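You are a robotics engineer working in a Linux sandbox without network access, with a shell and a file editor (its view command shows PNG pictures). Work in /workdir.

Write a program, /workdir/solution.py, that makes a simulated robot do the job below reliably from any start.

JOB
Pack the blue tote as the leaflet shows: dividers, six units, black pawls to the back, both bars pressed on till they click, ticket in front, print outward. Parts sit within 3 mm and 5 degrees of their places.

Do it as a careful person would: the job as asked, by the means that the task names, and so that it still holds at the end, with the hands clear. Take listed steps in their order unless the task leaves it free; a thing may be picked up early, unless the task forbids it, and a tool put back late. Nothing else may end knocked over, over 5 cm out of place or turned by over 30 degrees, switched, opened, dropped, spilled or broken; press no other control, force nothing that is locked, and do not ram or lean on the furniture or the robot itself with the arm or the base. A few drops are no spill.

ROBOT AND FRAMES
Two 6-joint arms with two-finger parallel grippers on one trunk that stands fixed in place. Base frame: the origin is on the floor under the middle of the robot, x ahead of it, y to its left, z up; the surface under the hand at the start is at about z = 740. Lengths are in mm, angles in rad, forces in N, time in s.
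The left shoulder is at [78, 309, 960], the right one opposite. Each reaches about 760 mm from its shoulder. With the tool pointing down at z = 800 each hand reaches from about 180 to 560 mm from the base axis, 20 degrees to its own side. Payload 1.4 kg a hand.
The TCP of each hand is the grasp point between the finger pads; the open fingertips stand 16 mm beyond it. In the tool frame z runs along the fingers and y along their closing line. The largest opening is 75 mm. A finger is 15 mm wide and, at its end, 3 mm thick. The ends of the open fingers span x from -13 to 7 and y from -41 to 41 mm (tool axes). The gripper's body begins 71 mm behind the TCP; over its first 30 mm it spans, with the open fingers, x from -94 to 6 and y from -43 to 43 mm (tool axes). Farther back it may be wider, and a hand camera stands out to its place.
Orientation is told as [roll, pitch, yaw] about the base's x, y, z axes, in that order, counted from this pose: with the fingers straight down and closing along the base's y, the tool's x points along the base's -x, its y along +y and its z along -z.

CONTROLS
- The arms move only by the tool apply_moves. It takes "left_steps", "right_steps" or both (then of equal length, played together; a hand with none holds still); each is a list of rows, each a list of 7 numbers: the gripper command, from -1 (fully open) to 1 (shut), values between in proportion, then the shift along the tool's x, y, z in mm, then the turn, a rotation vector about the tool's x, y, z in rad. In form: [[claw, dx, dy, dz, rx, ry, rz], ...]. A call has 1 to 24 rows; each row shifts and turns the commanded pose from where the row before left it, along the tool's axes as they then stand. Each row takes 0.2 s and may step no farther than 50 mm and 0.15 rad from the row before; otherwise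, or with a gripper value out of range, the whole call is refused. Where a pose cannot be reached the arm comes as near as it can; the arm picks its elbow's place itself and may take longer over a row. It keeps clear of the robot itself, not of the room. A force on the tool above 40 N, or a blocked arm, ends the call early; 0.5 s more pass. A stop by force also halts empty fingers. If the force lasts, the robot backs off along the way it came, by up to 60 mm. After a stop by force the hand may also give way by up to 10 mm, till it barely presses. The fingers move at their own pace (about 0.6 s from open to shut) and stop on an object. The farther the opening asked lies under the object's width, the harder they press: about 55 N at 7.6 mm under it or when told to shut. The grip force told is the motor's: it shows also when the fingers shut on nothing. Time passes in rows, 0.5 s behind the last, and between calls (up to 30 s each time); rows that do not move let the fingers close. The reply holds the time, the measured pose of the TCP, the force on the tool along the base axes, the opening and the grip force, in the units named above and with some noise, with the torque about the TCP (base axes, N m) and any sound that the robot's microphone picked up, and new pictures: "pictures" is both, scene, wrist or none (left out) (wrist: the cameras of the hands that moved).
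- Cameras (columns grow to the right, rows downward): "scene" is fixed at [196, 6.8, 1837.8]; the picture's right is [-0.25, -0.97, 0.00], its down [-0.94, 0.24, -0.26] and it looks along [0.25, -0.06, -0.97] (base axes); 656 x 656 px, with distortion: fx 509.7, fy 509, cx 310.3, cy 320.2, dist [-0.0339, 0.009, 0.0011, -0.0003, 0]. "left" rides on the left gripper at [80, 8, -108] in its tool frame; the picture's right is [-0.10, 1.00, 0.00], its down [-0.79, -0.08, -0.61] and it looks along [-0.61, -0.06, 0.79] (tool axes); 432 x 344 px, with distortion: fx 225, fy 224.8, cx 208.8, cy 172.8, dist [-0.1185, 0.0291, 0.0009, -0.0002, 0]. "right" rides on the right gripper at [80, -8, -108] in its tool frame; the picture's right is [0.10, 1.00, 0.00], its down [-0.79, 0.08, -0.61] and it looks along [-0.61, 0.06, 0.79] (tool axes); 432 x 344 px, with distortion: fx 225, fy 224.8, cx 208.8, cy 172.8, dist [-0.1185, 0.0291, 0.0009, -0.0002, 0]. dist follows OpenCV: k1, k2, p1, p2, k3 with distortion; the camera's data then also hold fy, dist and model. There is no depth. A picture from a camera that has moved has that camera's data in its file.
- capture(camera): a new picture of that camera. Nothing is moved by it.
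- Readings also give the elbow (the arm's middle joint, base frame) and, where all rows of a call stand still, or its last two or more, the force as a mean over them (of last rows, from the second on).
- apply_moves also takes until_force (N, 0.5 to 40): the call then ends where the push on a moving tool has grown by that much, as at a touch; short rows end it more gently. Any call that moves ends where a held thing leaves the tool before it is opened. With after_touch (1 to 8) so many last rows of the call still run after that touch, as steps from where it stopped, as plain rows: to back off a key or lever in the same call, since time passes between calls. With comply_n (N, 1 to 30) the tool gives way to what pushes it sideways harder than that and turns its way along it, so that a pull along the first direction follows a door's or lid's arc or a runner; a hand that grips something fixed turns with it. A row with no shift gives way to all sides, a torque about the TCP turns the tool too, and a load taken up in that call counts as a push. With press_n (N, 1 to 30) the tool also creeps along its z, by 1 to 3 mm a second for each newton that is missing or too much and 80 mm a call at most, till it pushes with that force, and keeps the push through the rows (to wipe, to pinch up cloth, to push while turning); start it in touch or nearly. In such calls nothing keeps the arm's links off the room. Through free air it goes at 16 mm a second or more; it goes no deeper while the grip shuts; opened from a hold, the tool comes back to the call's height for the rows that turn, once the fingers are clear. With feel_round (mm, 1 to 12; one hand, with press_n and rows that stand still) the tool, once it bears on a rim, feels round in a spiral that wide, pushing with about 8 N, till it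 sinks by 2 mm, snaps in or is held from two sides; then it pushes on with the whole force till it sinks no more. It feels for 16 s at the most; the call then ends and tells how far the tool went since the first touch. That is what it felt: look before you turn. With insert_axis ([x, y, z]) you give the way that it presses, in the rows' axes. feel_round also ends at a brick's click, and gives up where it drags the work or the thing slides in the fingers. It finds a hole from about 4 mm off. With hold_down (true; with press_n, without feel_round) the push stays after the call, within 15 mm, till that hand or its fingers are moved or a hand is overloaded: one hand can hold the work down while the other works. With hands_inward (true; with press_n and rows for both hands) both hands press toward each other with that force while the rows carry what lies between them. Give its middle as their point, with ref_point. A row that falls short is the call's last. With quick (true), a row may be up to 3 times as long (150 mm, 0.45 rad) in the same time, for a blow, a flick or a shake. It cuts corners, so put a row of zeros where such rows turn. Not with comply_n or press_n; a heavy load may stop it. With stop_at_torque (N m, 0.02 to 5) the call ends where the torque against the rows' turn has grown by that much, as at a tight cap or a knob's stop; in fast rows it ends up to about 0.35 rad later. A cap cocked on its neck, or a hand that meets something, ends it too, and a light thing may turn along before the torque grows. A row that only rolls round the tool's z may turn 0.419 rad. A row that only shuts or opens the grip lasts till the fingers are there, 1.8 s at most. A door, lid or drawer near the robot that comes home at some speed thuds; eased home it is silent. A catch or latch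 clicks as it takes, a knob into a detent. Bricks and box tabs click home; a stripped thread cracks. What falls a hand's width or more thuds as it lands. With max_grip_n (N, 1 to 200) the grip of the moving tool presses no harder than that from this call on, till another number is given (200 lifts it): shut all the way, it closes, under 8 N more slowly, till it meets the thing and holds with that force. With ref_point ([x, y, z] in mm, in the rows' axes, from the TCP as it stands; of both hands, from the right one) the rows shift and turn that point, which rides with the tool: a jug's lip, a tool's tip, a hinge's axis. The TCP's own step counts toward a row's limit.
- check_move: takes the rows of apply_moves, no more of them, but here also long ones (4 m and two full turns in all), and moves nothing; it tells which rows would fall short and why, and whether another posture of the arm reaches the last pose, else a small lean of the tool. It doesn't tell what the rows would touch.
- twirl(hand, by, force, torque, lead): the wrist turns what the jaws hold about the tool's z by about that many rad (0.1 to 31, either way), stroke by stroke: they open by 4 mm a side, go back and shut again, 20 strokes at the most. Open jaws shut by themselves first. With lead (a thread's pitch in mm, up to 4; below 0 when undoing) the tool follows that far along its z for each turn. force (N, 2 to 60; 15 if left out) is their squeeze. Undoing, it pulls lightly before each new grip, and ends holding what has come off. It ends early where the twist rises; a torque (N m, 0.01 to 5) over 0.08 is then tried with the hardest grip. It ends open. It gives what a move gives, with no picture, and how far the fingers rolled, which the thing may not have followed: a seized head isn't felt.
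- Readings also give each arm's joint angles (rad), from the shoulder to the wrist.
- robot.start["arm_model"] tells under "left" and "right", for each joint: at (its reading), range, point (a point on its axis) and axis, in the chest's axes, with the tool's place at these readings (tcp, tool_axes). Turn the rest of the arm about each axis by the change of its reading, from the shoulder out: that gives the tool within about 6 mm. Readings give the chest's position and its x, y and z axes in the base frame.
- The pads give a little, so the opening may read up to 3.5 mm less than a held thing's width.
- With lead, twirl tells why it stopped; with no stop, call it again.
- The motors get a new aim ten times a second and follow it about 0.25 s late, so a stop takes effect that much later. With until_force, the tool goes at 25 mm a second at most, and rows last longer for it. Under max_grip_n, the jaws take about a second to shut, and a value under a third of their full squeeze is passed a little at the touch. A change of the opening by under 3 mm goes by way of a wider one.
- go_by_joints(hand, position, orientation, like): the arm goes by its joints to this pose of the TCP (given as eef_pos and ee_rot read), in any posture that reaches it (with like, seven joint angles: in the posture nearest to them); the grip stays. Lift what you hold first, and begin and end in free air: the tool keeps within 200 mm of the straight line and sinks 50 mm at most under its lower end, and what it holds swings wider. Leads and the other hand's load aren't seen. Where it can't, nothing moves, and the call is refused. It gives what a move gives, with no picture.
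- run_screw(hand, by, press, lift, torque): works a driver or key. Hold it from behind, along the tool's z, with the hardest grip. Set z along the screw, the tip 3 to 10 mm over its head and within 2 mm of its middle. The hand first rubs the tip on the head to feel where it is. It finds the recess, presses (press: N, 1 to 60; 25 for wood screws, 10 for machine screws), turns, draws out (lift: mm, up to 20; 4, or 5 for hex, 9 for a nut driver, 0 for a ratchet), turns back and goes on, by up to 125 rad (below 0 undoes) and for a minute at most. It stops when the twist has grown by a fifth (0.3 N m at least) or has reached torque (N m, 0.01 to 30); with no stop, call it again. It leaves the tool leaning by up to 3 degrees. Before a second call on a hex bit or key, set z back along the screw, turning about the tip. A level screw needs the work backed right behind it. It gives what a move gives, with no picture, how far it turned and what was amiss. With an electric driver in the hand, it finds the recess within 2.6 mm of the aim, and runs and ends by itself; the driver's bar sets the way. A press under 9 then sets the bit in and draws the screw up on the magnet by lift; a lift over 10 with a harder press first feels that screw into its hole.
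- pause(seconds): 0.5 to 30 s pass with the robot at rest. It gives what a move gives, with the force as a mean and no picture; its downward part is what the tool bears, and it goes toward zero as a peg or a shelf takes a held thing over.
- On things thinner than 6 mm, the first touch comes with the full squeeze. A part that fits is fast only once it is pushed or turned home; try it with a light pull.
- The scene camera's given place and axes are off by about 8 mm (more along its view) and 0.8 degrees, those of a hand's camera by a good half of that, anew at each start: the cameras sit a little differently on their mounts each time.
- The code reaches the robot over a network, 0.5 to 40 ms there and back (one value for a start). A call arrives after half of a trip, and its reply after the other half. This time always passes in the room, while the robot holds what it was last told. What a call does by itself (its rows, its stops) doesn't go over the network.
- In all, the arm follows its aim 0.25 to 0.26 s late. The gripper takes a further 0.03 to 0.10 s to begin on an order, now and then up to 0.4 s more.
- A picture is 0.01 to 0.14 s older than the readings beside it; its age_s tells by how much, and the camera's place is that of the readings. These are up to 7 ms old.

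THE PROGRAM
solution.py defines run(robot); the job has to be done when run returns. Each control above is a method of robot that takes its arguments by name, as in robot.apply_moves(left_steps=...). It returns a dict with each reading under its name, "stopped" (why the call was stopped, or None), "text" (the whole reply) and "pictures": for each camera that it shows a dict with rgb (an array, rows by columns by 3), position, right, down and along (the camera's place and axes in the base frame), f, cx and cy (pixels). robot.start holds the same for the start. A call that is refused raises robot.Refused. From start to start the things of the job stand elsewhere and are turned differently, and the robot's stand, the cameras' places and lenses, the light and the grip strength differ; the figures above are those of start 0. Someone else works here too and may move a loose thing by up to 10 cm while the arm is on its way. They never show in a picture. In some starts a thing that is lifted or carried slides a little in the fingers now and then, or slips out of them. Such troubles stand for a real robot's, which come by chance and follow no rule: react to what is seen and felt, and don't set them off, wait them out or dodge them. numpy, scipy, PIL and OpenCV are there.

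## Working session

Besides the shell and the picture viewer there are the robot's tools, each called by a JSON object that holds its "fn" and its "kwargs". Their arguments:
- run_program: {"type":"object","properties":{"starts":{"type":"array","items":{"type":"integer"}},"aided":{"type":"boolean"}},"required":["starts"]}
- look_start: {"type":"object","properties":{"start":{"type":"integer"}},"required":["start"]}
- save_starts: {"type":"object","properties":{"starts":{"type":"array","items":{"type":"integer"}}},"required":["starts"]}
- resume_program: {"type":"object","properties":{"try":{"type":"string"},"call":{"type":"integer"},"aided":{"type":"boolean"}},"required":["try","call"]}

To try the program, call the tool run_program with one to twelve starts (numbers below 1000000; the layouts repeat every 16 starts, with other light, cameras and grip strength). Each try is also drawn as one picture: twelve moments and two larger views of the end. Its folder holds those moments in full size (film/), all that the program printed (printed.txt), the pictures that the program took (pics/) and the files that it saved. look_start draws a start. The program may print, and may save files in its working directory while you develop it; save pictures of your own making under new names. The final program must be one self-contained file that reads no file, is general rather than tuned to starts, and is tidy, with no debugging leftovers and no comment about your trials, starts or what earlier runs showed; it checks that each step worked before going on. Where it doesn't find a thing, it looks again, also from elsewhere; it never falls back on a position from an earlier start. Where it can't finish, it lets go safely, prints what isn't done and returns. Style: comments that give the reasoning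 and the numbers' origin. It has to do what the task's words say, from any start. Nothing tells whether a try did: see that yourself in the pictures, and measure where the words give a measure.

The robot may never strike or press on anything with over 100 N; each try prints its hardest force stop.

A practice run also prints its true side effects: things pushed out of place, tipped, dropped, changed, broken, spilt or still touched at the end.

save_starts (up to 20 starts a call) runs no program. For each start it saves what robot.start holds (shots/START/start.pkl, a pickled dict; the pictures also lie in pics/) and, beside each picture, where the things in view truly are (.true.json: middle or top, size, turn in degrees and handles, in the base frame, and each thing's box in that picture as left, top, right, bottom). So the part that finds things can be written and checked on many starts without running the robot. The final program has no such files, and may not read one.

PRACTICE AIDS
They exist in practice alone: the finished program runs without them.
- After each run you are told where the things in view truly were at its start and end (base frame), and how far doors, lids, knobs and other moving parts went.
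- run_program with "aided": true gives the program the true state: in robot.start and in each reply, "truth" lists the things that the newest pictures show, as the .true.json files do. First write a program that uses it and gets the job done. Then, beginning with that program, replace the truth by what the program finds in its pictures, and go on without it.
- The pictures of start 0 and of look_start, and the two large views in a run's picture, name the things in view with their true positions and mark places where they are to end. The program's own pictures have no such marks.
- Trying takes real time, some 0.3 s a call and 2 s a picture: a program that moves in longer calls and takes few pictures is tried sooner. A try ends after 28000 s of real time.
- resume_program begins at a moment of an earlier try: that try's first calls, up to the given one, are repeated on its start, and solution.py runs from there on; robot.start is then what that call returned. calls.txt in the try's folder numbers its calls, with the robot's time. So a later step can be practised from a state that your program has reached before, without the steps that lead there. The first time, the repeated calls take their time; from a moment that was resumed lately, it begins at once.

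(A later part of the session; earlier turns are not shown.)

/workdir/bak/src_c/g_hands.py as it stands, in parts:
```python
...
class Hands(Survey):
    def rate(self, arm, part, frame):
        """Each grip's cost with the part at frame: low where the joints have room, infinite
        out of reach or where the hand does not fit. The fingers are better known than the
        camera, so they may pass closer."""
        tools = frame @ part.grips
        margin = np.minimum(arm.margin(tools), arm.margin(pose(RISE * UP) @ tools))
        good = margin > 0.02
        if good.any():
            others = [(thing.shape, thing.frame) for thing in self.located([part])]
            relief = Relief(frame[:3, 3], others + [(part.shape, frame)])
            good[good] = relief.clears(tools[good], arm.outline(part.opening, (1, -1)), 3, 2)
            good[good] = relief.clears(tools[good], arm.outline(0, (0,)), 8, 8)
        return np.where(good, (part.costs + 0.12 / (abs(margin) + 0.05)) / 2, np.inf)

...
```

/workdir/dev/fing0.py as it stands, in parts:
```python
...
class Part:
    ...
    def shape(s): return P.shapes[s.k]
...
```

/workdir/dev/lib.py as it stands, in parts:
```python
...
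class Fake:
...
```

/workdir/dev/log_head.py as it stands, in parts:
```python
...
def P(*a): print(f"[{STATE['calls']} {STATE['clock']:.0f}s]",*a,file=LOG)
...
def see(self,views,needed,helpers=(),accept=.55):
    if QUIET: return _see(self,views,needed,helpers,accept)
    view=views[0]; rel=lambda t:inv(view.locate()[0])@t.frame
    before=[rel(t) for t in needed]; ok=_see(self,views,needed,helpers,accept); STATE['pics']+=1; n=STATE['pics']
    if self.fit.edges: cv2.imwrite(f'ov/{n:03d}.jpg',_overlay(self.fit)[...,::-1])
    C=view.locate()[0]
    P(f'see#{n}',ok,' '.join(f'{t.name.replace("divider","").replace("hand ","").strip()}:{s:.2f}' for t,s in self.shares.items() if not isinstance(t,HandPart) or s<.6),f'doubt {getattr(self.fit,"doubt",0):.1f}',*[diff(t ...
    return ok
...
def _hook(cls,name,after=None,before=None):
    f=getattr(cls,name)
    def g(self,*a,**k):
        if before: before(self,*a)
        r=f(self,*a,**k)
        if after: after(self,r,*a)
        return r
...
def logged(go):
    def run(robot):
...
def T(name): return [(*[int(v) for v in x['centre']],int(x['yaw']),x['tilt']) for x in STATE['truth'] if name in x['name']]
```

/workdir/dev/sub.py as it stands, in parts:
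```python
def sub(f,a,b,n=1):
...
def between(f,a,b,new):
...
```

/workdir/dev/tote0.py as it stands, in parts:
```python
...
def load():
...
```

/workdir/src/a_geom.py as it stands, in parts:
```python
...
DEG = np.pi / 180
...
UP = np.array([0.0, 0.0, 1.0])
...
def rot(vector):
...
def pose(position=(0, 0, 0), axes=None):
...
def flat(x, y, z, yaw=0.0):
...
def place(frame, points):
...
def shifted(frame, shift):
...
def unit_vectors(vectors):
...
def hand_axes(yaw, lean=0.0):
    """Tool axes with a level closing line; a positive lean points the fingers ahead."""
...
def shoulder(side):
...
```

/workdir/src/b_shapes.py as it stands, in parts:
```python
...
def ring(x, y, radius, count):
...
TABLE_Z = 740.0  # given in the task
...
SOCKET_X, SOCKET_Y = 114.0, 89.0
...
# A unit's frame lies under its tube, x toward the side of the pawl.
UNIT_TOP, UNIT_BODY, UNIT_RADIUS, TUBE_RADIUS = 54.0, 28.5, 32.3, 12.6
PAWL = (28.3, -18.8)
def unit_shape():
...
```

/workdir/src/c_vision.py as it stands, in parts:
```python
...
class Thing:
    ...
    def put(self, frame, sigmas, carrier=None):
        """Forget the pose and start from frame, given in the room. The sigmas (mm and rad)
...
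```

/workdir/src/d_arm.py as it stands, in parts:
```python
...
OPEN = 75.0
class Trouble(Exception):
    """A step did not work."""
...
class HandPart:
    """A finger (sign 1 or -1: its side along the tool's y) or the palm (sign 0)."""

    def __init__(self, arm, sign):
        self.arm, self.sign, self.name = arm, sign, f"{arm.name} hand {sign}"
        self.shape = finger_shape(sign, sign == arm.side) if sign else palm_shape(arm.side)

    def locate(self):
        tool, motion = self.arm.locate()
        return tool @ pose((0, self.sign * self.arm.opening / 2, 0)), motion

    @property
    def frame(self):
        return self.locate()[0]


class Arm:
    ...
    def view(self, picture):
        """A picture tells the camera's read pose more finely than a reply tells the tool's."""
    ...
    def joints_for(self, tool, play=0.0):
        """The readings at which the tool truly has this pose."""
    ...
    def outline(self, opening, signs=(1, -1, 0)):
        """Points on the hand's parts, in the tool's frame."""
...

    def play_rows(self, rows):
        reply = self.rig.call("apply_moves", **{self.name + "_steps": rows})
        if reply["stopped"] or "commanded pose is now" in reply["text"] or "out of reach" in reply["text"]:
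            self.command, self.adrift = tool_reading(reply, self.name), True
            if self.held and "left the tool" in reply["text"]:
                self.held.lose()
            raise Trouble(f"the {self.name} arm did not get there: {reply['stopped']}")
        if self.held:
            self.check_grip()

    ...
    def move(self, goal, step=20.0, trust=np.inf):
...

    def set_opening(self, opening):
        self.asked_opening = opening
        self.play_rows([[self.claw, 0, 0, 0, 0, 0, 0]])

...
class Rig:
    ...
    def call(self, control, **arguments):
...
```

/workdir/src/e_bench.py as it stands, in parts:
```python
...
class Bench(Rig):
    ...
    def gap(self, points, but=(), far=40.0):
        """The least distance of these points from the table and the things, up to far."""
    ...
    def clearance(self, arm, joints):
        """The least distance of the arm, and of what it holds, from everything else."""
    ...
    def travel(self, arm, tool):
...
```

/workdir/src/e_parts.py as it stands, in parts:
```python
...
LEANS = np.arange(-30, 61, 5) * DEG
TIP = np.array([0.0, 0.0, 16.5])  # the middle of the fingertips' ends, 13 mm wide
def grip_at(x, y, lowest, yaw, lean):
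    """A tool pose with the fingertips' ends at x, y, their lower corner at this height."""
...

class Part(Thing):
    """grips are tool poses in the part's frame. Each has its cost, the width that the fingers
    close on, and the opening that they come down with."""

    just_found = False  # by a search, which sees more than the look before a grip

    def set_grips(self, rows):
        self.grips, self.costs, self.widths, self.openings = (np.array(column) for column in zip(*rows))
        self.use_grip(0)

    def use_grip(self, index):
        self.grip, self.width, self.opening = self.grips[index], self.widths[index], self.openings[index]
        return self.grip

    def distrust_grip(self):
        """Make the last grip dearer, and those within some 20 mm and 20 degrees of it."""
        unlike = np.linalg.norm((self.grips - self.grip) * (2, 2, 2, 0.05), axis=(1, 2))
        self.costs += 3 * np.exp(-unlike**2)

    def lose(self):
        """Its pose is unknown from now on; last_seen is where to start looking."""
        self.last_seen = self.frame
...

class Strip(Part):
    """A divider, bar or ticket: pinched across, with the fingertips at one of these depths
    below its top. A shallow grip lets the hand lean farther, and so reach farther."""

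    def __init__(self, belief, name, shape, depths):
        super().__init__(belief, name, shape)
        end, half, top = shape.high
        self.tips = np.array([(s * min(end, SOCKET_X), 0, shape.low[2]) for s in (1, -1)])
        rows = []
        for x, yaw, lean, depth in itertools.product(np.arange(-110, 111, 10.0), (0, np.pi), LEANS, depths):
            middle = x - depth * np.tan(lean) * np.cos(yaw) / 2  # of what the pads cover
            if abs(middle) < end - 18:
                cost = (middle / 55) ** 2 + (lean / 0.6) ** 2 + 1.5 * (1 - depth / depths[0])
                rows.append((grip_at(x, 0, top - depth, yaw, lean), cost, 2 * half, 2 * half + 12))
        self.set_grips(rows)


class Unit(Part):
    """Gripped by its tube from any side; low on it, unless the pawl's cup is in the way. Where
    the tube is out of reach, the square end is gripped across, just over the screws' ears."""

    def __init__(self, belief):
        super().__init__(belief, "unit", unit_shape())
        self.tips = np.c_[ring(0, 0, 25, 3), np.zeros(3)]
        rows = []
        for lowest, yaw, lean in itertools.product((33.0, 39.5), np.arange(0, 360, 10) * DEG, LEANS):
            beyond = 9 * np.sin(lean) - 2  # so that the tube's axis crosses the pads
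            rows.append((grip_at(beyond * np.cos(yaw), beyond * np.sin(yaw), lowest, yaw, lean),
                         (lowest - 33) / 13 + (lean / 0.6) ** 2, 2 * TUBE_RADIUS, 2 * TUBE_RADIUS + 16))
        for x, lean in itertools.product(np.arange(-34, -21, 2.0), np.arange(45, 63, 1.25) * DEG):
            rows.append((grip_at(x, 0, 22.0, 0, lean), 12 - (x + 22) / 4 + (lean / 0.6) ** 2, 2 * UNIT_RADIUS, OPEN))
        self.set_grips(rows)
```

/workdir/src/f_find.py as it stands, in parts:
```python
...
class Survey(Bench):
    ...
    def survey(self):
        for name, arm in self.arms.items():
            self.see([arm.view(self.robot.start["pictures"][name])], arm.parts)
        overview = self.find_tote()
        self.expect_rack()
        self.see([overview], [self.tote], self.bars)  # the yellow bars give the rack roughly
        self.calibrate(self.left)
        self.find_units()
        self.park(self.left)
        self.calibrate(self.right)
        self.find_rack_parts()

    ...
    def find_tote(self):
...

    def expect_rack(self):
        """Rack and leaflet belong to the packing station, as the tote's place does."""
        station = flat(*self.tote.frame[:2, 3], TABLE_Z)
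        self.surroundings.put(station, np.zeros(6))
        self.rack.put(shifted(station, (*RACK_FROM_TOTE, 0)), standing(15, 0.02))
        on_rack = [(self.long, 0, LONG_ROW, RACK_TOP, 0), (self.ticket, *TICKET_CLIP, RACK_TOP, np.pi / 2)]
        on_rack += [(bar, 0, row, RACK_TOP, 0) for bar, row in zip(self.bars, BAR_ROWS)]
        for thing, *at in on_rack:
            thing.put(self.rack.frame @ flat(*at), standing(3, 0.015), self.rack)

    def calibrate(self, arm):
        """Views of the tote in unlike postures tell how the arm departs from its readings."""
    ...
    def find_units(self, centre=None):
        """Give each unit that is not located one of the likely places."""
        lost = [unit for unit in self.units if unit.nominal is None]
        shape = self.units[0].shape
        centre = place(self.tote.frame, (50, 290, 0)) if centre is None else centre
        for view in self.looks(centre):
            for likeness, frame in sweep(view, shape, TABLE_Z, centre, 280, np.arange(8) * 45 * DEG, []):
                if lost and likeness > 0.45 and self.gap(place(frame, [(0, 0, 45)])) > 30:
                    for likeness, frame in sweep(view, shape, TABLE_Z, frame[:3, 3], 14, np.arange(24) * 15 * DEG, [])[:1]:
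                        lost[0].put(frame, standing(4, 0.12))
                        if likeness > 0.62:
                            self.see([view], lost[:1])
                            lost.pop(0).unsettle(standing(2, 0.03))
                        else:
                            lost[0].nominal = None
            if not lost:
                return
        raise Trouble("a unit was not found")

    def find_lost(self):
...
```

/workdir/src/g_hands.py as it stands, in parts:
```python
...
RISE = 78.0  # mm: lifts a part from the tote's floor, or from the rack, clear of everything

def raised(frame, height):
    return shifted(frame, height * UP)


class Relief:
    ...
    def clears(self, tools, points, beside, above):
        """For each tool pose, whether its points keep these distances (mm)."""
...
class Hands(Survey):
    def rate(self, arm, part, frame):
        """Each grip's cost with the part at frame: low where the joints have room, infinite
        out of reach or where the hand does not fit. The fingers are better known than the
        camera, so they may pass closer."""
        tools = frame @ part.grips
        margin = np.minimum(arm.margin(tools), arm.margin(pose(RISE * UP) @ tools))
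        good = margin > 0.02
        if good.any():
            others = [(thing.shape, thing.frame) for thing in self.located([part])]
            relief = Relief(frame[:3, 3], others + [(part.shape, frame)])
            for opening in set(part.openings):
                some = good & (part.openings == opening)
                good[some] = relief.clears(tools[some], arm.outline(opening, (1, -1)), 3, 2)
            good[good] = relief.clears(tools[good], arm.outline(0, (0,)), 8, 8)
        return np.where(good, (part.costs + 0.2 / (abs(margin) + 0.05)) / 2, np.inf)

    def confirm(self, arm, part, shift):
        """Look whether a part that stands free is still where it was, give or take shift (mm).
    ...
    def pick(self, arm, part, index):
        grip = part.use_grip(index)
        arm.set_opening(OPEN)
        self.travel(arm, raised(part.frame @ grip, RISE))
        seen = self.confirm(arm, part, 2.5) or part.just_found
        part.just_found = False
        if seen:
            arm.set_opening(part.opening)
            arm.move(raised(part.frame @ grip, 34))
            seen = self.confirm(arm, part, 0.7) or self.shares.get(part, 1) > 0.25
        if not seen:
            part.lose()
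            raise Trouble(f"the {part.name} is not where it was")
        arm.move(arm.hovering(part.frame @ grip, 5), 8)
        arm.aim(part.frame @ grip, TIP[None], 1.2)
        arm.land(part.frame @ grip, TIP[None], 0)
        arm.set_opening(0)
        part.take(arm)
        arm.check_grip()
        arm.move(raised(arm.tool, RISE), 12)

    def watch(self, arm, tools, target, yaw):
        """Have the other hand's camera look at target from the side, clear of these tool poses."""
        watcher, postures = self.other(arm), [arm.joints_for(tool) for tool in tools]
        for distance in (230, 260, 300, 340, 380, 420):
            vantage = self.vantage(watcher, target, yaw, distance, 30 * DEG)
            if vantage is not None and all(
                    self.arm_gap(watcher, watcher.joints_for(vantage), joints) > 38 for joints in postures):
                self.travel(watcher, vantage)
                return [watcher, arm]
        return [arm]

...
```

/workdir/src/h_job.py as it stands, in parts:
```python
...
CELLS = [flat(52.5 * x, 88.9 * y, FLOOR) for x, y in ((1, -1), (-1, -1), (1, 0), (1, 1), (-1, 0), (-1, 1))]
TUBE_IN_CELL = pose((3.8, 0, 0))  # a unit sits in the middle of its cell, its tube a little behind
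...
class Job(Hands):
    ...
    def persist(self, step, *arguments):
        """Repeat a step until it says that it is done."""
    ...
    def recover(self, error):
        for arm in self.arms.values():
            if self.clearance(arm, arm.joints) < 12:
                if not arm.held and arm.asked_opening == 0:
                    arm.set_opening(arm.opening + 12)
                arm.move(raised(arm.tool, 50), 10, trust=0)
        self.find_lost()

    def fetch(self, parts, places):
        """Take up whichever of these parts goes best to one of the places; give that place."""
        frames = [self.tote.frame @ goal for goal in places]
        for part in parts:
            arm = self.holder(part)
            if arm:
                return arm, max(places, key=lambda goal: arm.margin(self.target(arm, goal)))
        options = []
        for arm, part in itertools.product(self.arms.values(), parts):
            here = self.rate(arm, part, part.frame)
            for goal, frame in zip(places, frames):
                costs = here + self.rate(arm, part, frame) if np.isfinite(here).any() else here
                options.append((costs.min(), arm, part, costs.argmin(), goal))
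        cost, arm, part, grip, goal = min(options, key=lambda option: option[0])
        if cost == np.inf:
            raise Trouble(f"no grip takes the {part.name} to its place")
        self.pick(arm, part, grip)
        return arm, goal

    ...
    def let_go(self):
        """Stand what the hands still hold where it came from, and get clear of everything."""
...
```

```bash
cd /workdir; cat dev/mk.sh dev/log_head.py dev/full.py dev/x3.py dev/sub.py dev/ed.py; ls dev runs | head -120
```

```text
#!/bin/bash
cd /workdir; cat src/[a-z]_*.py dev/log_head.py "$@" > solution.py; python -c "import ast;ast.parse(open('solution.py').read())"


import pickle as _pickle, time as _time, traceback as _tb, os as _os
np.set_printoptions(precision=1,suppress=True,linewidth=170)
LOG=open('log.txt','w',buffering=1); STATE={'calls':0,'pics':0,'clock':0,'truth':{}}
def P(*a): print(f"[{STATE['calls']} {STATE['clock']:.0f}s]",*a,file=LOG)
def extra(r): return [x for x in r['text'].split('\n') if x and not x.startswith(('left_','right_','chest','clock','truth','stops so far')) and 'joints allow' not in x]
class Logged:
    def __init__(s,robot):
        s._r=robot; s.start=robot.start; s.Refused=robot.Refused; s.log=[('start',{},robot.start)]
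    def __getattr__(s,n):
        def f(**k):
            try: r=getattr(s._r,n)(**k)
            except s.Refused as e: P('REFUSED',n,str(e)[:200]); raise
            s.log.append((n,k,r)); STATE['calls']+=1; STATE['clock']=r.get('clock',STATE['clock'])
            if r.get('truth'): STATE['truth']=r['truth']
            if n!='capture' and extra(r): P('  robot:',' | '.join(extra(r))[:300])
            return r
        return f
    def note(s,tag,**k): s.log.append(('note',dict(k,tag=tag),None))
    def save(s): _pickle.dump(s.log,open('log.pkl','wb'))
def _overlay(fit,sc=2):
    ims=[]; k=0
    for e in fit.edges:
        im=cv2.resize(e.view.image.astype(np.uint8),None,fx=sc,fy=sc,interpolation=cv2.INTER_CUBIC)
        for p,g in zip(e.pixels,getattr(fit,'good',[])[k:]):
            cv2.circle(im,tuple(int(round(x)) for x in (p+.5)*sc-.5),1,(0,255,0) if g else (255,0,0),-1)
        k+=len(e.pixels); ims.append(im[::-1,::-1] if im.shape[0]!=im.shape[1] else im)
    h=max(i.shape[0] for i in ims)
    return np.concatenate([np.pad(i,((0,h-i.shape[0]),(0,0),(0,0))) for i in ims],1)
_os.makedirs('ov',exist_ok=True)
def fmt(F): return f"{F[:3,3]} r{rotvec(F[:3,:3])/DEG}"
def diff(A,B): return f"{A[:3,3]-B[:3,3]} r{rotvec(A[:3,:3]@B[:3,:3].T)/DEG}"
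QUIET=[]
_see=Bench.see
def see(self,views,needed,helpers=(),accept=.55):
    if QUIET: return _see(self,views,needed,helpers,accept)
    view=views[0]; rel=lambda t:inv(view.locate()[0])@t.frame
    before=[rel(t) for t in needed]; ok=_see(self,views,needed,helpers,accept); STATE['pics']+=1; n=STATE['pics']
    if self.fit.edges: cv2.imwrite(f'ov/{n:03d}.jpg',_overlay(self.fit)[...,::-1])
    C=view.locate()[0]
    P(f'see#{n}',ok,' '.join(f'{t.name.replace("divider","").replace("hand ","").strip()}:{s:.2f}' for t,s in self.shares.items() if not isinstance(t,HandPart) or s<.6),f'doubt {getattr(self.fit,"doubt",0):.1f}',*[diff(t.frame,C@b) for t,b in zip(needed[:1],before)])
    return ok
Bench.see=see
_move=Arm.move
def move(self,goal,*a,**k):
    t=self.tool; s=_move(self,goal,*a,**k); P(f'  move {self.name} by {goal[:3,3]-t[:3,3]} err',diff(self.tool,goal),'F',self.force,s or ''); return s
Arm.move=move
_aim=Arm.aim
def aim(self,goal,keys,tol):
    c=STATE['calls']; m0=self.landing(goal,keys)[1]; r=_aim(self,goal,keys,tol); P(f'  aim {r} in {STATE["calls"]-c}: {abs(m0[:-3]).max():.1f} ->',self.landing(goal,keys)[1]); return r
Arm.aim=aim
_land=Arm.land
def land(self,goal,keys,beyond):
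    s=_land(self,goal,keys,beyond); P(f'  land {beyond} err',(place(self.tool,keys)-place(goal,keys)).ravel(),'F',self.force,s or ''); return s
Arm.land=land
def truth(j,part):
    tr=STATE['truth']; T=[t for t in tr if 'tote' in t['name']]; c=[x for x in tr if part.name in x['name']]
    mid=place(part.frame,(part.shape.low+part.shape.high)/2)
    if c:
        c=min(c,key=lambda x:np.linalg.norm(x['centre']-mid)); P('TRUTH',part.name,c['centre'],c['yaw'],c['tilt'],c['foot_top_z'],'tote',T and (T[0]['centre'][:2],T[0]['yaw']),'| est',fmt(inv(j.tote.frame)@part.frame))
def _hook(cls,name,after=None,before=None):
    f=getattr(cls,name)
    def g(self,*a,**k):
        if before: before(self,*a)
        r=f(self,*a,**k)
        if after: after(self,r,*a)
        return r
    setattr(cls,name,g)
_hook(Hands,'pick',before=lambda j,arm,part,grip:P('PICK',arm.name,part.name,part.frame[:2,3],round(yaw_of(part.frame)/DEG),'tip',place(part.grips[grip],TIP),'lean',round(np.arcsin(-part.grips[grip][2,0])/DEG)),after=lambda j,r,arm,*a:P('  width',arm.opening))
_hook(Job,'recover',before=lambda j,e:P('TROUBLE',e))
_release=Hands.release
def release(j,arm,*a):
    STATE['released']=arm.held; _release(j,arm,*a)
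Hands.release=release
_hook(Job,'insert',after=lambda j,r,*a:(P('INSERTED',r),truth(j,STATE['released'])))
_hook(Hands,'lower',after=lambda j,r,arm,goal,end,*a:P('  lowered',r,end,j.misfit(arm.held,goal).ravel(),'F',arm.force))
_search=Survey.search
def search(j,part):
    P('SEARCH',part.name,fmt(part.last_seen)); j.robot.note('search',part=j.things.index(part),last=part.last_seen,state=_pickle.dumps(snapshot(j)))
    try: _search(j,part); P('FOUND',fmt(part.frame)); truth(j,part)
    except Trouble as e:
        for v in j.looks(part.last_seen[:3,3]): j.robot.note('look',camera=v.locate()[0])
        P('TRUTHS',[(t['centre'],t['yaw'],t['tilt']) for t in STATE['truth'] if part.name in t['name']])
        raise
Survey.search=search
def snapshot(j):
    name=lambda c:None if c is None else c.name
    return dict(belief=j.belief.copy(),things=[(t.nominal,name(t.carrier),getattr(t,'last_seen',None)) for t in j.things],
        packed={j.things.index(p):g for p,g in j.packed.items()},spots=j.spots,
        arms={n:{k:getattr(a,k) for k in ('command','mount','joints','play','opening','asked_opening','band_error','adrift')} for n,a in j.arms.items()})
_hook(Job,'unit_sits',after=lambda j,r,unit,goal,*a:(P('SITS',r,diff(inv(j.tote.frame)@unit.frame,goal)),truth(j,unit)))
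_hook(Arm,'push',after=lambda a,r,p,f:P('  push',f,a.force))
_hook(Hands,'look_at_load',after=lambda j,r,arm,*a:P('  load',r,fmt(inv(j.tote.frame)@arm.held.frame),'inhand',arm.belief.mean[arm.held.block]*[1,1,1,57,57,57]))
_hook(Survey,'choose',before=lambda *a:QUIET.append(1),after=lambda j,r,v,t,*a:(QUIET.clear(),P('choose',t.name,r,fmt(t.frame) if r else '')))
def logged(go):
    def run(robot):
        robot=Logged(robot); t0=_time.time()
        try: go(robot)
        except Exception: P(_tb.format_exc()); print(_tb.format_exc().strip().split("\n")[-1][-90:])
        finally: robot.save(); P('real',_time.time()-t0,'cpu',_time.process_time())
    return run
def restore(robot,s):
    if isinstance(s,str): s=_pickle.load(open(f'/workdir/dev/snap_{s}.pkl','rb'))
    robot.start=s['start']; j=Job(robot); j.belief.restore(s['belief']); j.spots=s['spots']; j.leg_end=s.get('leg_end')
    who={**j.arms,'tote':j.tote,'rack':j.rack,None:None}
    for t,(nominal,carrier,last) in zip(j.things,s['things']):
        t.nominal,t.carrier,t.last_seen=nominal,who[carrier],last
        if carrier in j.arms: j.arms[carrier].held=t
    j.packed={j.things[k]:g for k,g in s['packed'].items()}
    for n,a in s['arms'].items():
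        for k,v in a.items(): setattr(j.arms[n],k,v)
    return j
def T(name): return [(*[int(v) for v in x['centre']],int(x['yaw']),x['tilt']) for x in STATE['truth'] if name in x['name']]
def go(robot):
    j=Job(robot)
    try: j.pack(); P('DONE')
    except Trouble as e: P('GAVE UP',e); print('GAVE UP',e,[s[0] for s in j.steps][:1])
    j.let_go()
run=logged(go)
def go(robot):
    j=Job(robot); j.survey(); j.find_lost(); j.spots=[u.frame[:2,3] for u in j.units]; arm=j.left
    P('X',[u.frame[:2,3] for u in j.units])
    far=max(j.units,key=lambda u:u.frame[0,3]); j.packed[far]=np.eye(4)
    for cell in CELLS[1:]: j.persist(j.put_unit,cell@TUBE_IN_CELL)
    for lean,y in ((70,250),(62,250),(70,280)):
        goal=grip_at(745,y,740+60,-5*DEG,lean*DEG); j.travel(arm,raised(goal,30)); j.see([j.picture(arm)],[],[far,j.tote]); arm.move(goal)
        cam=lambda:place(arm.tool,np.concatenate(arm.parts[2].shape.corners))[:,2].min()-740
        for k in range(22):
            z=cam(); arm.land(raised(arm.tool,-3),TIP[None],0)
            if z<8: P('X',lean,'cam',round(cam(),1),'tip',place(arm.tool,TIP),arm.force)
            if cam()>z-0.6 and z<8 or place(arm.tool,TIP)[2]<755: break
        arm.move(raised(arm.tool,70),trust=0)
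    P('X far',fmt(far.frame),T('unit'))
    tools=far.frame@far.grips; m=arm.margin(tools)
    for k in np.nonzero((far.widths>30)&(m>-.1))[0][:12]: P('X',place(far.grips[k],TIP),round(np.arcsin(-far.grips[k][2,0])/DEG,1),round(m[k],2))
run=logged(go)
def sub(f,a,b,n=1):
    f='/workdir/'+f; s=open(f).read(); assert s.count(a)>=1,(f,a); open(f,'w').write(s.replace(a,b) if n==0 else s.replace(a,b,n))
def between(f,a,b,new):
    f='/workdir/'+f; s=open(f).read(); i=s.index(a); j=s.index(b,i) if b else len(s); open(f,'w').write(s[:i]+new+s[j:])
from sub import *
f='src/d_arm.py'
between(f,'        self.command, self.adrift = forward(self.side, self.band','    def band(','''        command = forward(self.side, self.band(self.joints)[0])[0]
        angles = Rotation.from_matrix(command[:3, :3] @ DOWN).as_euler("xyz")
        with contextlib.suppress(self.rig.robot.Refused):
            self.rig.call("go_by_joints", hand=self.name, position=command[:3, 3].tolist(),
                          orientation=angles.tolist(), like=np.insert(self.joints, 2, 0.0).tolist())
            self.command, self.adrift = command, False

''')
f='dev/log_head.py'
sub(f,"            r=getattr(s._r,n)(**k); s.log","            try: r=getattr(s._r,n)(**k)\n            except s.Refused as e: P('REFUSED',n,str(e)[:200]); raise\n            s.log")
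dev:
C0.pkl
S0.pkl
S1.pkl
S7.pkl
an.pkl
an0.py
an1.py
an2.py
an3.py
an4.py
an5.py
arr.py
bench.py
cal0.py
cal1.py
cal2.py
cal7.py
cmd.py
cmd2.py
crop.py
data.py
e1.py
e2.py
e3.py
e4.py
e5.py
e6.py
e7.py
e8.py
e9.py
ed.py
esterr.py
exp_head.py
fing0.py
fit.py
fr.pkl
fr0.py
fr1.py
fr2.py
fr3.py
fr4.py
fr5.py
fr6.py
fr7.py
free.pkl
free.py
full.py
g0.py
g1.py
g2.py
g3.py
k0.py
kin.py
kin_body.py
leaf.pkl
leaf.py
leafA.pkl
lib.py
log_head.py
mk.sh
mont.py
ortho.py
ov.py
pic.py
plan0.py
plan1.py
plan2.py
r1.py
rack0.py
rack1.py
rp.py
scene0.py
sfm.py
snap.py
snap_a.pkl
strokes.py
sub.py
t.py
t1.py
t2.py
t3.py
tk.py
tote0.py
tote1.py
tote2.py
tq.py
tr.py
unit0.py
unit1.py
vis0.py
x1.py
x2.py
x3.py
x4.py

runs:
002_start2
003_start2
004_start2
005_start1
005_start12
005_start6
006_start2
007_start13
007_start2
007_start5
008_start10
008_start2
009_start12
009_start2
009_start7
010_start3
010_start7
011_start2
011_start7
012_start7
013_start1
013_start13
013_start4
```

```bash
cd /workdir; cp -r src bak/src_e; cat dev/pic.py dev/lib.py | head -80; ls shots | wc -l; python - <<'E'
import json,glob,numpy as np
for s in range(16):
    f=glob.glob(f'shots/{s}/pics/*scene.true.json') or glob.glob(f'shots/{s}/*scene*.true.json')
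    if not f: print(s,'none'); continue
    t=json.load(open(f[0])); t=t if isinstance(t,list) else t.get('things',t)
    tote=[x for x in t if 'tote' in x['name']]
    c=np.array(tote[0]['centre'][:2]) if tote else None
    print(s,c,[(int(x['centre'][0]),int(x['centre'][1]),int(x['yaw'])) for x in t if 'unit' in x['name']])
E
```

```text
import sys,pickle,glob,cv2,numpy as np
from data import sheet
# pic.py run call[:x0,y0,x1,y1] ... raw pictures by call number
L=[x for x in pickle.load(open(glob.glob(f'/workdir/runs/{sys.argv[1]}')[0]+'/log.pkl','rb')) if x[0]!='note']; ims=[]; W=int(sys.argv[2])
for a in sys.argv[3:]:
    n,*b=a.split(':'); im=list(L[int(n)][2]['pictures'].values())[0]['rgb']
    if im.shape[0]!=im.shape[1]: im=im[::-1,::-1]
    h,w=im.shape[:2]; x0,y0,x1,y1=map(float,b[0].split(',')) if b else (0,0,1,1)
    c=im[int(y0*h):int(y1*h),int(x0*w):int(x1*w)]; ims.append(cv2.resize(c,None,fx=W/c.shape[1],fy=W/c.shape[1],interpolation=cv2.INTER_CUBIC))
sheet(ims,cols=max(1,1500//W),labels=[a.split(':')[0] for a in sys.argv[3:]])
import os,glob
os.environ.setdefault('OMP_NUM_THREADS','1'); os.environ.setdefault('OPENBLAS_NUM_THREADS','1')
import pickle,time
for _f in sorted(glob.glob('/workdir/src/[a-z]_*.py')): exec(compile(open(_f).read(),_f,'exec'))
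np.set_printoptions(precision=2,suppress=True,linewidth=170)
from data import views,sheet,grid
def overlay(view,sc=2,flip=True):
    e=view.fit.edges; im=cv2.resize(view.image.astype(np.uint8),None,fx=sc,fy=sc,interpolation=cv2.INTER_CUBIC)
    for p,g,m,n in zip(e.pixels,getattr(view.fit,'good',[]),getattr(view.fit,'miss',[]),e.normal):
        cv2.circle(im,tuple(int(round(x)) for x in (p+.5)*sc-.5),1,(0,255,0) if g else (255,0,0),-1)
    return im[::-1,::-1] if flip and im.shape[0]!=im.shape[1] else im
def shots(run):
    L=pickle.load(open(f'/workdir/runs/{run}/log.pkl','rb')); out=[]; note=None; last=L[0][2]
    for n,k,r in L:
        if n=='note': note=k
        elif n=='capture':
            p=dict(r['pictures'][k['camera']]); p.update(note); p['last']=last; out.append(p)
        else: last=r
    return out,L[0][2]
class Fake:
    def __init__(s,start): s.start=start
def up(p): return p['rgb'][::-1,::-1]
def replay(run):
    """job with robot=None-like; yields (camera, view) while feeding the replies"""
    L=pickle.load(open(glob.glob(f'/workdir/runs/{run}*')[0]+'/log.pkl','rb'))
    return L
def feed(j,L):
    for n,k,r in L[1:]:
        if n=='note': continue
        if n=='capture':
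            c=k['camera']; p=r['pictures'][c]
            yield c,(j.arms[c].view(p) if c!='scene' else View(p,lambda p=p:j.belief.frame(np.eye(4),None,camera_pose(p),j.scene_error)))
        else:
            for a in j.arms.values(): a.read(r)
36
0 None [(441, 126, 11), (433, 240, -7), (572, 143, -178), (572, 259, 0), (687, 137, 0), (689, 245, 180)]
1 [452.  15.] [(338, 230, -3), (352, 337, -3), (450, 239, -174), (467, 365, 8), (603, 241, 3), (661, 352, 163)]
2 [452. -35.] [(341, 177, -12), (354, 287, -1), (470, 197, -179), (472, 302, -4), (604, 193, -3), (605, 304, 168)]
3 [552. -35.] [(431, 193, -1), (440, 297, -12), (553, 181, 179), (563, 292, 6), (748, 194, 5), (712, 303, -175)]
4 [502.  15.] [(380, 237, 5), (403, 348, 0), (501, 224, -168), (516, 328, 6), (653, 241, -5), (684, 361, -175)]
5 [452.  65.] [(338, 292, 2), (342, 397, -7), (461, 279, -160), (459, 390, 1), (587, 287, 0), (686, 387, 171)]
6 None [(402, 175, -1), (382, 287, 12), (516, 180, -178), (518, 298, 5), (650, 194, 5), (676, 306, 165)]
7 None [(447, 226, 6), (443, 342, -7), (568, 229, -178), (575, 363, 0), (714, 240, 1), (710, 358, 169)]
8 [502.  65.] [(400, 284, 3), (390, 388, -6), (509, 288, -180), (505, 406, 9), (692, 293, 4), (653, 395, 174)]
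9 None [(446, 178, -5), (434, 288, -5), (559, 181, 178), (562, 306, 11), (704, 196, 4), (814, 222, 178)]
10 [552.  65.] [(444, 271, 3), (434, 374, -7), (570, 276, -177), (545, 407, -1), (687, 287, 0), (715, 391, 171)]
11 [552.  15.] [(425, 238, -7), (442, 361, -3), (552, 234, 168), (573, 354, 6), (687, 237, 0), (701, 362, 177)]
12 [452.  15.] [(335, 234, 15), (333, 351, 3), (472, 226, -173), (463, 363, 5), (587, 237, 0), (619, 344, -178)]
13 [402. 115.] [(306, 329, 0), (283, 432, -17), (427, 333, 175), (416, 446, 18), (548, 342, 6), (550, 449, 166)]
14 None [(434, 132, 13), (429, 247, -20), (565, 135, 168), (560, 257, 5), (704, 145, 4), (725, 254, -170)]
15 None [(378, 283, -2), (384, 397, 10), (502, 286, -161), (506, 403, -1), (621, 292, 1), (629, 398, -177)]
```

```bash
cd /workdir/dev; python pic.py 026_start9 740 400 && cp ../v/a.png ../v/b.png; grep -n "PICK" ../runs/026_start9/log.txt | tail -12; grep -n "see#" ../runs/026_start9/log.txt | tail -30 | cut -c1-110
```

```text
260:[270 500s] PICK left unit [429.2 285.4] 174 tip [-0.  -0.3 34.7] lean 15
287:[304 561s] PICK right unit [501.   52.9] 0 tip [ 3.   1.1 36.7] lean 35
315:[334 613s] PICK left unit [556.4 302.3] -169 tip [ 0.4  0.1 34.1] lean 10
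342:[362 662s] PICK left unit [429.4 285.4] 90 tip [ 2.2 -1.3 36.2] lean 30
370:[393 720s] PICK left unit [699.1 193.3] -177 tip [-3.7  0.7 37.2] lean 40
397:[425 772s] PICK left unit [441.7 175.5] 135 tip [ 0.6 -1.7 35.7] lean 25
425:[456 827s] PICK right unit [500.9 -36.4] 0 tip [ 1.   0.4 35.2] lean 20
452:[489 880s] PICK left unit [817.4 219.6] -1 tip [-30.    0.   27.5] lean 58
464:[506 909s] PICK left unit [817.1 220.3] -3 tip [-30.    0.   27.5] lean 58
476:[522 932s] PICK left unit [817.2 220.1] -3 tip [-32.    0.   27.5] lean 58
488:[538 954s] PICK left unit [817.8 220.4] -2 tip [-32.    0.   27.5] lean 58
502:[563 999s] PICK left unit [817.4 220.4] -2 tip [-30.    0.   27.5] lean 58
449:[489 880s] see#154 True unit:0.83 tote:0.81 doubt 1.9 [-0.8 -0.1 -0.2] r[-0.1  0.1  0.4]
453:[494 895s] see#155 True unit:0.57 doubt 4.6 [7.6 1.9 0.7] r[ 0.  -0.1 -0.9]
455:[497 898s] see#156 False unit:0.20 doubt 1.7 [ 0. -0.  0.] r[-0.  0. -0.]
458:[500 902s] see#157 False  doubt 0.0
459:[503 906s] see#158 False  doubt 0.0
460:[506 909s] see#159 False  doubt 0.0
465:[510 917s] see#160 False unit:0.42 doubt 3.6 [ 0.  0. -0.] r[-0. -0.  0.]
467:[513 920s] see#161 False unit:0.23 doubt 2.4 [ 0.  0. -0.] r[ 0. -0.  0.]
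470:[516 924s] see#162 False  doubt 0.0
471:[519 928s] see#163 True tote:0.68 doubt 2.0
472:[522 932s] see#164 False  doubt 0.0
477:[526 939s] see#165 False unit:0.46 doubt 3.6 [0. 0. 0.] r[-0.  0.  0.]
479:[529 942s] see#166 False unit:0.21 doubt 2.7 [0. 0. 0.] r[-0. -0. -0.]
482:[532 946s] see#167 False  doubt 0.0
483:[535 950s] see#168 True tote:0.75 doubt 1.8
484:[538 954s] see#169 False  doubt 0.0
489:[542 962s] see#170 True unit:0.52 doubt 3.9 [4.1 0.9 0.6] r[ 0.1 -0.  -0.3]
491:[545 965s] see#171 False unit:0.07 doubt 1.4 [-0.  0.  0.] r[0. 0. 0.]
494:[548 968s] see#172 False  doubt 0.0
495:[551 972s] see#173 True tote:1.00 doubt 1.8
496:[554 975s] see#174 False  doubt 0.0
498:[563 999s] see#175 True tote:0.82 doubt 1.8
499:[563 999s] see#176 True unit:0.61 doubt 3.1 [ 2.  -0.9  0.2] r[ 0.  -0.  -2.3]
503:[567 1010s] see#177 False unit:0.45 doubt 3.9 [0. 0. 0.] r[ 0. -0.  0.]
505:[570 1014s] see#178 False unit:0.36 doubt 2.7 [0. 0. 0.] r[-0. -0. -0.]
511:[577 1024s] see#179 False  doubt 0.0
512:[580 1028s] see#180 True tote:0.75 doubt 1.6
513:[583 1032s] see#181 False  doubt 0.0
515:[590 1050s] see#182 True tote:0.85 doubt 1.6
516:[590 1050s] see#183 False unit:0.54 doubt 2.6 [ 0. -0.  0.] r[ 0.  0. -0.]
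```

View /workdir/v/b.png

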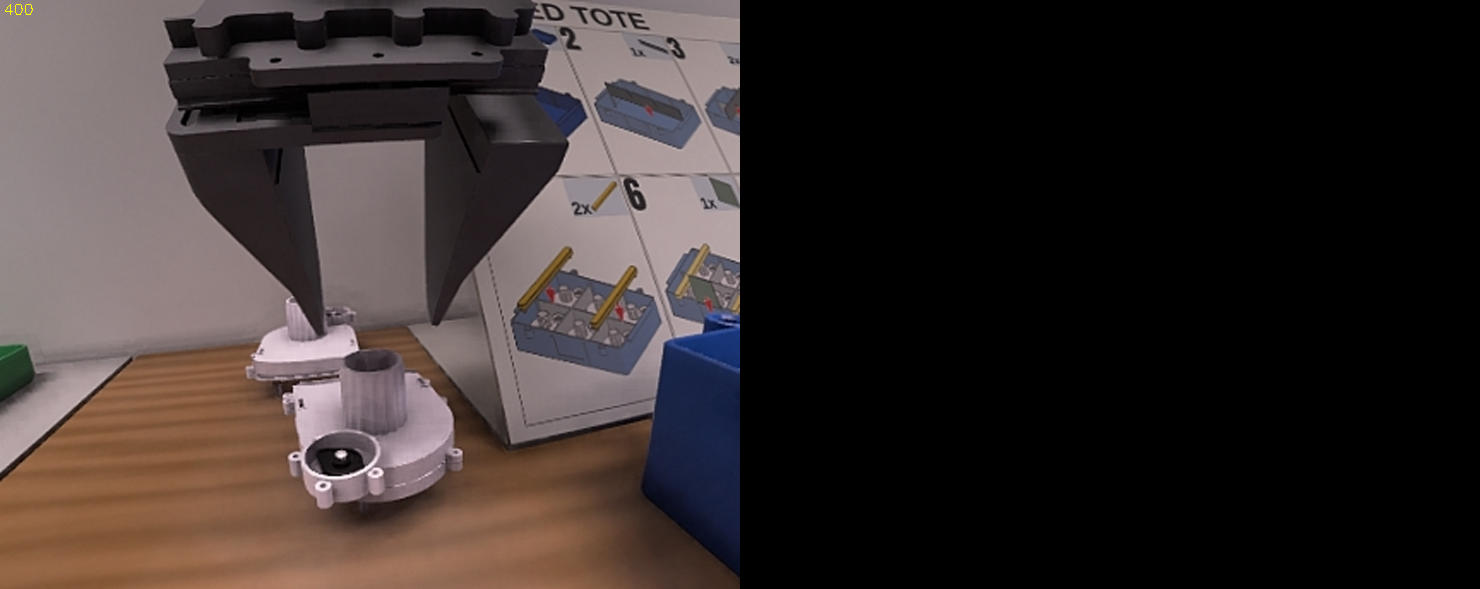

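```bash
cd /workdir/dev; cat > ed.py <<'E'
from sub import *
f='src/b_shapes.py'
sub(f,'UNIT_TOP, UNIT_BODY, UNIT_RADIUS, TUBE_RADIUS = 54.0, 28.5, 32.3, 12.6','UNIT_TOP, UNIT_BODY, UNIT_RADIUS, TUBE_RADIUS = 54.0, 28.5, 32.3, 12.6')
f='src/d_arm.py'
sub(f,'''    def play_rows(self, rows):
        reply = self.rig.call("apply_moves", **{self.name + "_steps": rows})''','''    def play_rows(self, rows, **options):
        reply = self.rig.call("apply_moves", **{self.name + "_steps": rows}, **options)''')
sub(f,'''    def set_opening(self, opening):
        self.asked_opening = opening
        self.play_rows([[self.claw, 0, 0, 0, 0, 0, 0]])''','''    def set_opening(self, opening, **options):
        self.asked_opening = opening
        self.play_rows([[self.claw, 0, 0, 0, 0, 0, 0]], **options)''')
f='src/e_parts.py'
between(f,'class Part(Thing):','    def distrust_grip','''class Part(Thing):
    """grips are tool poses in the part's frame, each with its cost. The fingers come down with
    opening, and close on width."""

    just_found = False  # by a search, which sees more than the look before a grip
    round = False  # gripped on a tube, which can roll between the pads; flat sides cannot

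    def __init__(self, belief, name, shape, width, opening, rows):
        super().__init__(belief, name, shape)
        self.width, self.opening = width, opening
        self.grips, self.costs = (np.array(column) for column in zip(*rows))
        self.grip = self.grips[0]  # the one last used

''')
between(f,'''
    @property
    def round(self):''',None,'''

class Strip(Part):
    """A divider, bar or ticket: pinched across, with the fingertips at one of these depths
    below its top. A shallow grip lets the hand lean farther, and so reach farther."""

    def __init__(self, belief, name, shape, depths):
        end, half, top = shape.high
        self.tips = np.array([(s * min(end, SOCKET_X), 0, shape.low[2]) for s in (1, -1)])
        rows = []
        for x, yaw, lean, depth in itertools.product(np.arange(-110, 111, 10.0), (0, np.pi), LEANS, depths):
            middle = x - depth * np.tan(lean) * np.cos(yaw) / 2  # of what the pads cover
            if abs(middle) < end - 18:
                cost = (middle / 55) ** 2 + (lean / 0.6) ** 2 + 1.5 * (1 - depth / depths[0])
                rows.append((grip_at(x, 0, top - depth, yaw, lean), cost))
        super().__init__(belief, name, shape, 2 * half, 2 * half + 12, rows)


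class Unit(Part):
    """Gripped by its tube from any side; low on it, unless the pawl's cup is in the way."""

    round = True

    def __init__(self, belief):
        self.tips = np.c_[ring(0, 0, 25, 3), np.zeros(3)]
        rows = []
        for lowest, yaw, lean in itertools.product((33.0, 39.5), np.arange(0, 360, 10) * DEG, LEANS):
            beyond = 9 * np.sin(lean) - 2  # so that the tube's axis crosses the pads
            rows.append((grip_at(beyond * np.cos(yaw), beyond * np.sin(yaw), lowest, yaw, lean),
                         (lowest - 33) / 13 + (lean / 0.6) ** 2))
        super().__init__(belief, "unit", unit_shape(), 2 * TUBE_RADIUS, 2 * TUBE_RADIUS + 16, rows)


PINCH_OPENING = 30.0


def edge_pinches():
    """Tool poses in a unit's frame, with their costs, that take its body's edge between an upper
    and a lower finger: 11 mm deep, away from the cup and the three legs. The fingers' backs slope
    by 18 degrees, so they point 21 degrees down to keep off the table."""
    places = [(-34, 0, 0), (-14, 21, -90), (-14, -21, 90)]
    places += [(21 * np.cos(angle * DEG), 21 * np.sin(angle * DEG), angle + 180) for angle in (25, 50, 75, -80)]
    for (x, y, inward), askew, roll in itertools.product(places, (0, 15, -15, 30, -30), (90, -90)):
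        axes = hand_axes((inward + askew) * DEG, 69 * DEG) @ rot((0, 0, roll * DEG))
        yield pose((x, y, 20.5) - axes @ TIP, axes), (askew / 25) ** 2
''')
f='src/g_hands.py'
sub(f,'''            for opening in set(part.openings):
                some = good & (part.openings == opening)
                good[some] = relief.clears(tools[some], arm.outline(opening, (1, -1)), 3, 2)
''','''            good[good] = relief.clears(tools[good], arm.outline(part.opening, (1, -1)), 3, 2)
''')
sub(f,"grip = part.use_grip(index)","grip = part.grip = part.grips[index]")
sub(f,'''    def watch(self''','''    def draws(self, unit):
        """Clear ways to slide a unit toward a shoulder: cost, arm, pinch, and the tool's shifts
        back from the pinch and along with the unit."""
        for arm, (pinch, cost), swerve in itertools.product(self.arms.values(), edge_pinches(), (0, 25, -25)):
            tool, home = unit.frame @ pinch, (shoulder(arm.side) - unit.frame[:3, 3]) * (1, 1, 0)
            draw = rot((0, 0, swerve * DEG)) @ unit_vectors(home) * max(np.linalg.norm(home) - EASY_REACH, 40)
            back = -40 * unit_vectors(tool[:3, 2] * (1, 1, 0))
            shifts = np.linspace(0, 1, 7)[:, None] * draw
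            tools = [shifted(tool, shift) for shift in (*shifts, back, draw + back, back + RISE * UP)]
            margin = arm.margin(np.array(tools)).min()
            if margin > 0.03:
                points = [place(frame, arm.outline(PINCH_OPENING)) for frame in tools]
                points += [place(unit.frame, unit.shape.outline) + shift for shift in shifts[1:]]
                # The table is to be passed closely, so the points are tested a little higher.
                room = self.gap(np.concatenate(points) + 12 * UP, [unit], 12)
                if room > 4:
                    yield cost + (swerve / 25) ** 2 + 0.1 / margin + 12 / room, arm, pinch, back, draw

    def draw_nearer(self, unit):
        """For a grip on the tube the camera hangs under the hand, and keeps it from lying flat.
        Rolled on its side, and with only the body's near edge to meet, the hand reaches a unit
        that stands 60 mm farther. The pinch is askew to the body, so it has to be light."""
        way = min(self.draws(unit), key=lambda way: way[0], default=None)
        if way is None:
            raise Trouble("a unit is out of reach")
        _, arm, pinch, back, draw = way
        arm.set_opening(OPEN)
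        self.travel(arm, shifted(unit.frame @ pinch, back + RISE * UP))
        if not self.confirm(arm, unit, 2.5) and not unit.just_found:
            unit.lose()
            raise Trouble("the unit is not where it was")
        arm.set_opening(PINCH_OPENING)
        arm.move(shifted(unit.frame @ pinch, back + 20 * UP), 12)
        self.confirm(arm, unit, 0.7)
        tool = unit.frame @ pinch
        unit.lose()
        for shift in (back, back / 2):
            arm.move(shifted(tool, shift), 6)
        try:
            arm.move(tool, 5, trust=0)
            arm.set_opening(0, max_grip_n=10)
            if arm.opening > 8:
                arm.move(shifted(tool, draw + 2 * UP), 6, trust=0)
                unit.last_seen = shifted(unit.last_seen, draw)
        finally:
            arm.set_opening(PINCH_OPENING, max_grip_n=200)
            arm.move(shifted(arm.tool, back), 8, trust=0)
        arm.move(raised(arm.tool, RISE), 12)
        arm.set_opening(OPEN)
        self.find_lost()

    def watch(self''')
sub(f,'''

def raised(''','''EASY_REACH = 660.0  # mm out from a shoulder: a tube there is gripped with the elbow well bent


def raised(''')
f='src/f_find.py'
sub(f,'self.gap(place(frame, [(0, 0, 45)])) > 30','self.gap(place(frame, [(0, 0, 45)]), [self.surroundings]) > 30')
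sub(f,'''        self.calibrate(self.left)
''','''        self.calibrate(self.left)
        self.surroundings.put(self.station(), np.zeros(6))
''')
sub(f,'''    def expect_rack(self):
        """Rack and leaflet belong to the packing station, as the tote's place does."""
        station = flat(*self.tote.frame[:2, 3], TABLE_Z)
        self.surroundings.put(station, np.zeros(6))
        self.rack.put(shifted(station,''','''    def station(self):
        """Rack and leaflet belong to the packing station, as the tote's place does."""
        return flat(*self.tote.frame[:2, 3], TABLE_Z)

    def expect_rack(self):
        self.surroundings.put(self.station(), np.zeros(6))
        self.rack.put(shifted(self.station(),''')
f='src/h_job.py'
sub(f,'''            if cost == np.inf:
                raise Trouble("no grip takes a unit to its cell")
''','''            if not inside and min(self.rate(arm, unit, unit.frame).min() for arm in self.arms.values()) == np.inf:
                self.draw_nearer(unit)
                return False
            if cost == np.inf:
                raise Trouble("no grip takes a unit to its cell")
''')
sub(f,'''            if self.clearance(arm, arm.joints) < 12:
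                if not arm.held and arm.asked_opening == 0:
                    arm.set_opening(arm.opening + 12)
                arm.move(raised(arm.tool, 50), 10, trust=0)
''','''            if not arm.held and arm.asked_opening == 0:
                arm.set_opening(arm.opening + 12)
            if self.clearance(arm, arm.joints) < 12:
                arm.move(raised(arm.tool, 50), 10, trust=0)
            if not arm.held and arm.asked_opening < OPEN:
                arm.set_opening(OPEN)
''')
E
python ed.py; cat > x3.py <<'E'
def go(robot):
    j=Job(robot)
    for name, arm in j.arms.items(): j.see([arm.view(robot.start["pictures"][name])], arm.parts)
    ov=j.find_tote(); j.expect_rack(); j.calibrate(j.left); j.surroundings.put(j.station(), np.zeros(6)); j.find_units(); j.spots=[u.frame[:2,3] for u in j.units]; arm=j.left
    for s in j.shorts: s.put(j.rack.frame@flat(35,60,12),np.zeros(6))
    P('X',[u.frame[:2,3] for u in j.units])
    order=sorted(j.units,key=lambda u:-u.frame[0,3]); far=order[0]
    # clear the way
    for u,cell in zip(order[1:4],(CELLS[3],CELLS[5],CELLS[4])):
        j.packed={v:np.eye(4) for v in j.units if v is not u and v not in j.packed}|j.packed
        j.packed.pop(u,None); j.persist(j.put_unit,cell@TUBE_IN_CELL)
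    j.packed.pop(far)
    P('X before',T('unit'))
    j.persist(j.put_unit,CELLS[2]@TUBE_IN_CELL)
    j.let_go()
_hook(Arm,'set_opening',after=lambda a,r,o:(P('  opening',o,a.opening,place(a.tool,TIP),T('unit')[-1:]),a.rig.robot.capture(camera=a.name) if o in (0,30) and abs(a.tool[2,1])>.5 else None))
run=logged(go)
E
./mk.sh dev/x3.py; cat rp.py t3.py
```

```text
from lib import *
class Replay:
    """plays the logged replies back, whatever is asked"""
    class Refused(Exception): pass
    def __init__(s,run):
        s.L=[x for x in replay(run) if x[0]!='note']; s.start=s.L[0][2]; s.k=0
    def __getattr__(s,n):
        def f(**k):
            s.k+=1
            if s.k>=len(s.L) or s.L[s.k][0]!=n: raise StopIteration((s.k,n))
            return s.L[s.k][2]
        return f
from rp import *
import lib
r=Replay('026_start27'); j=Job(r); _s=sweep
def sw(view,shape,h,c,rad,*a):
    o=_s(view,shape,h,c,rad,*a)
    if shape is j.units[0].shape: print(r.k,rad,[(round(float(l),2),*[int(x) for x in f[:2,3]],int(yaw_of(f)/DEG),int(j.gap(place(f,[(0,0,45)])))) for l,f in o[:1 if rad<20 else 8]])
    return o
lib.sweep=sw
try: j.survey()
except Exception as e: print(repr(e))
```

```bash
cd /workdir/dev; cat > t4.py <<'E'
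from lib import *
st=pickle.load(open('/workdir/shots/9/start.pkl','rb'))
j=Job(Fake(st)); j.tote.put(flat(552,-35,740),np.zeros(6)); j.expect_rack()
u=j.units[0]
for x,y,yaw in [(817,220,-2),(817,220,180),(817,220,90),(817,220,-90),(835,250,0),(850,300,0),(800,190,180),(790,220,0),(780,220,0),(770,220,0),(750,194,180)]:
    u.put(flat(x,y,740,yaw*DEG),np.zeros(6)); t=time.time(); w=list(j.draws(u)); 
    print(x,y,yaw,'rate',j.rate(j.left,u,u.frame).min().round(2),len(w),round(time.time()-t,1),end=' ')
    if w:
        c,arm,p,b,d=min(w,key=lambda w:w[0]); T=u.frame@p; print(round(c,2),arm.name,place(p,TIP),'cam side',T[:3,0],b,d,arm.joints_for(T))
    else: print()
E
python t4.py
```

```text
817 220 -2 rate inf 12 2.0 1.36 left [-34.    0.   20.5] cam side [-0.03 -1.   -0.  ] [-39.98   1.4    0.  ] [-100.65   10.64    0.  ] [ 0.05  1.42  1.   -0.5   1.59  1.58]
817 220 180 rate inf 2 0.5 3.0 left [19.03  8.87 20.5 ] cam side [-0.09 -1.   -0.  ] [-39.85   3.49   0.  ] [-100.65   10.64    0.  ] [ 0.05  1.51  0.8  -0.39  1.54  1.56]
817 220 90 rate inf 21 1.2 1.26 left [ 5.44 20.28 20.5 ] cam side [ 0.26  0.97 -0.  ] [-38.64  10.35   0.  ] [-100.65   10.64    0.  ] [ 0.13  1.47  0.89 -0.43  1.45 -1.62]
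817 220 -90 rate inf 19 0.9 1.27 left [-14.  -21.   20.5] cam side [-0. -1. -0.] [-40.   0.   0.] [-100.65   10.64    0.  ] [ 0.04  1.47  0.88 -0.43  1.61  1.59]
835 250 0 rate inf 9 0.5 1.31 left [-34.    0.   20.5] cam side [-0. -1. -0.] [-40.  -0.   0.] [-116.37    7.51    0.  ] [ 0.01  1.5   0.83 -0.4   1.58  1.57]
850 300 0 rate inf 5 0.4 1.91 left [-34.    0.   20.5] cam side [ 0.26 -0.97 -0.  ] [-38.64 -10.35   0.  ] [-130.    0.    0.] [ 0.    1.56  0.69 -0.31  1.82  1.67]
800 190 180 rate inf 0 0.5 
790 220 0 rate inf 10 0.7 1.2 left [-34.    0.   20.5] cam side [-0.  1. -0.] [-40.  -0.   0.] [-73.93   8.1    0.  ] [ 0.23  1.36  1.14 -0.57  1.79 -1.48]
780 220 0 rate inf 10 1.0 1.2 left [-34.    0.   20.5] cam side [-0.  1. -0.] [-40.  -0.   0.] [-64.04   7.12   0.  ] [ 0.24  1.33  1.22 -0.61  1.79 -1.48]
770 220 0 rate 2.02 10 0.8 1.2 left [-34.    0.   20.5] cam side [-0.  1. -0.] [-40.  -0.   0.] [-54.15   6.1    0.  ] [ 0.24  1.3   1.29 -0.65  1.8  -1.48]
750 194 180 rate 1.75 0 0.7 
```

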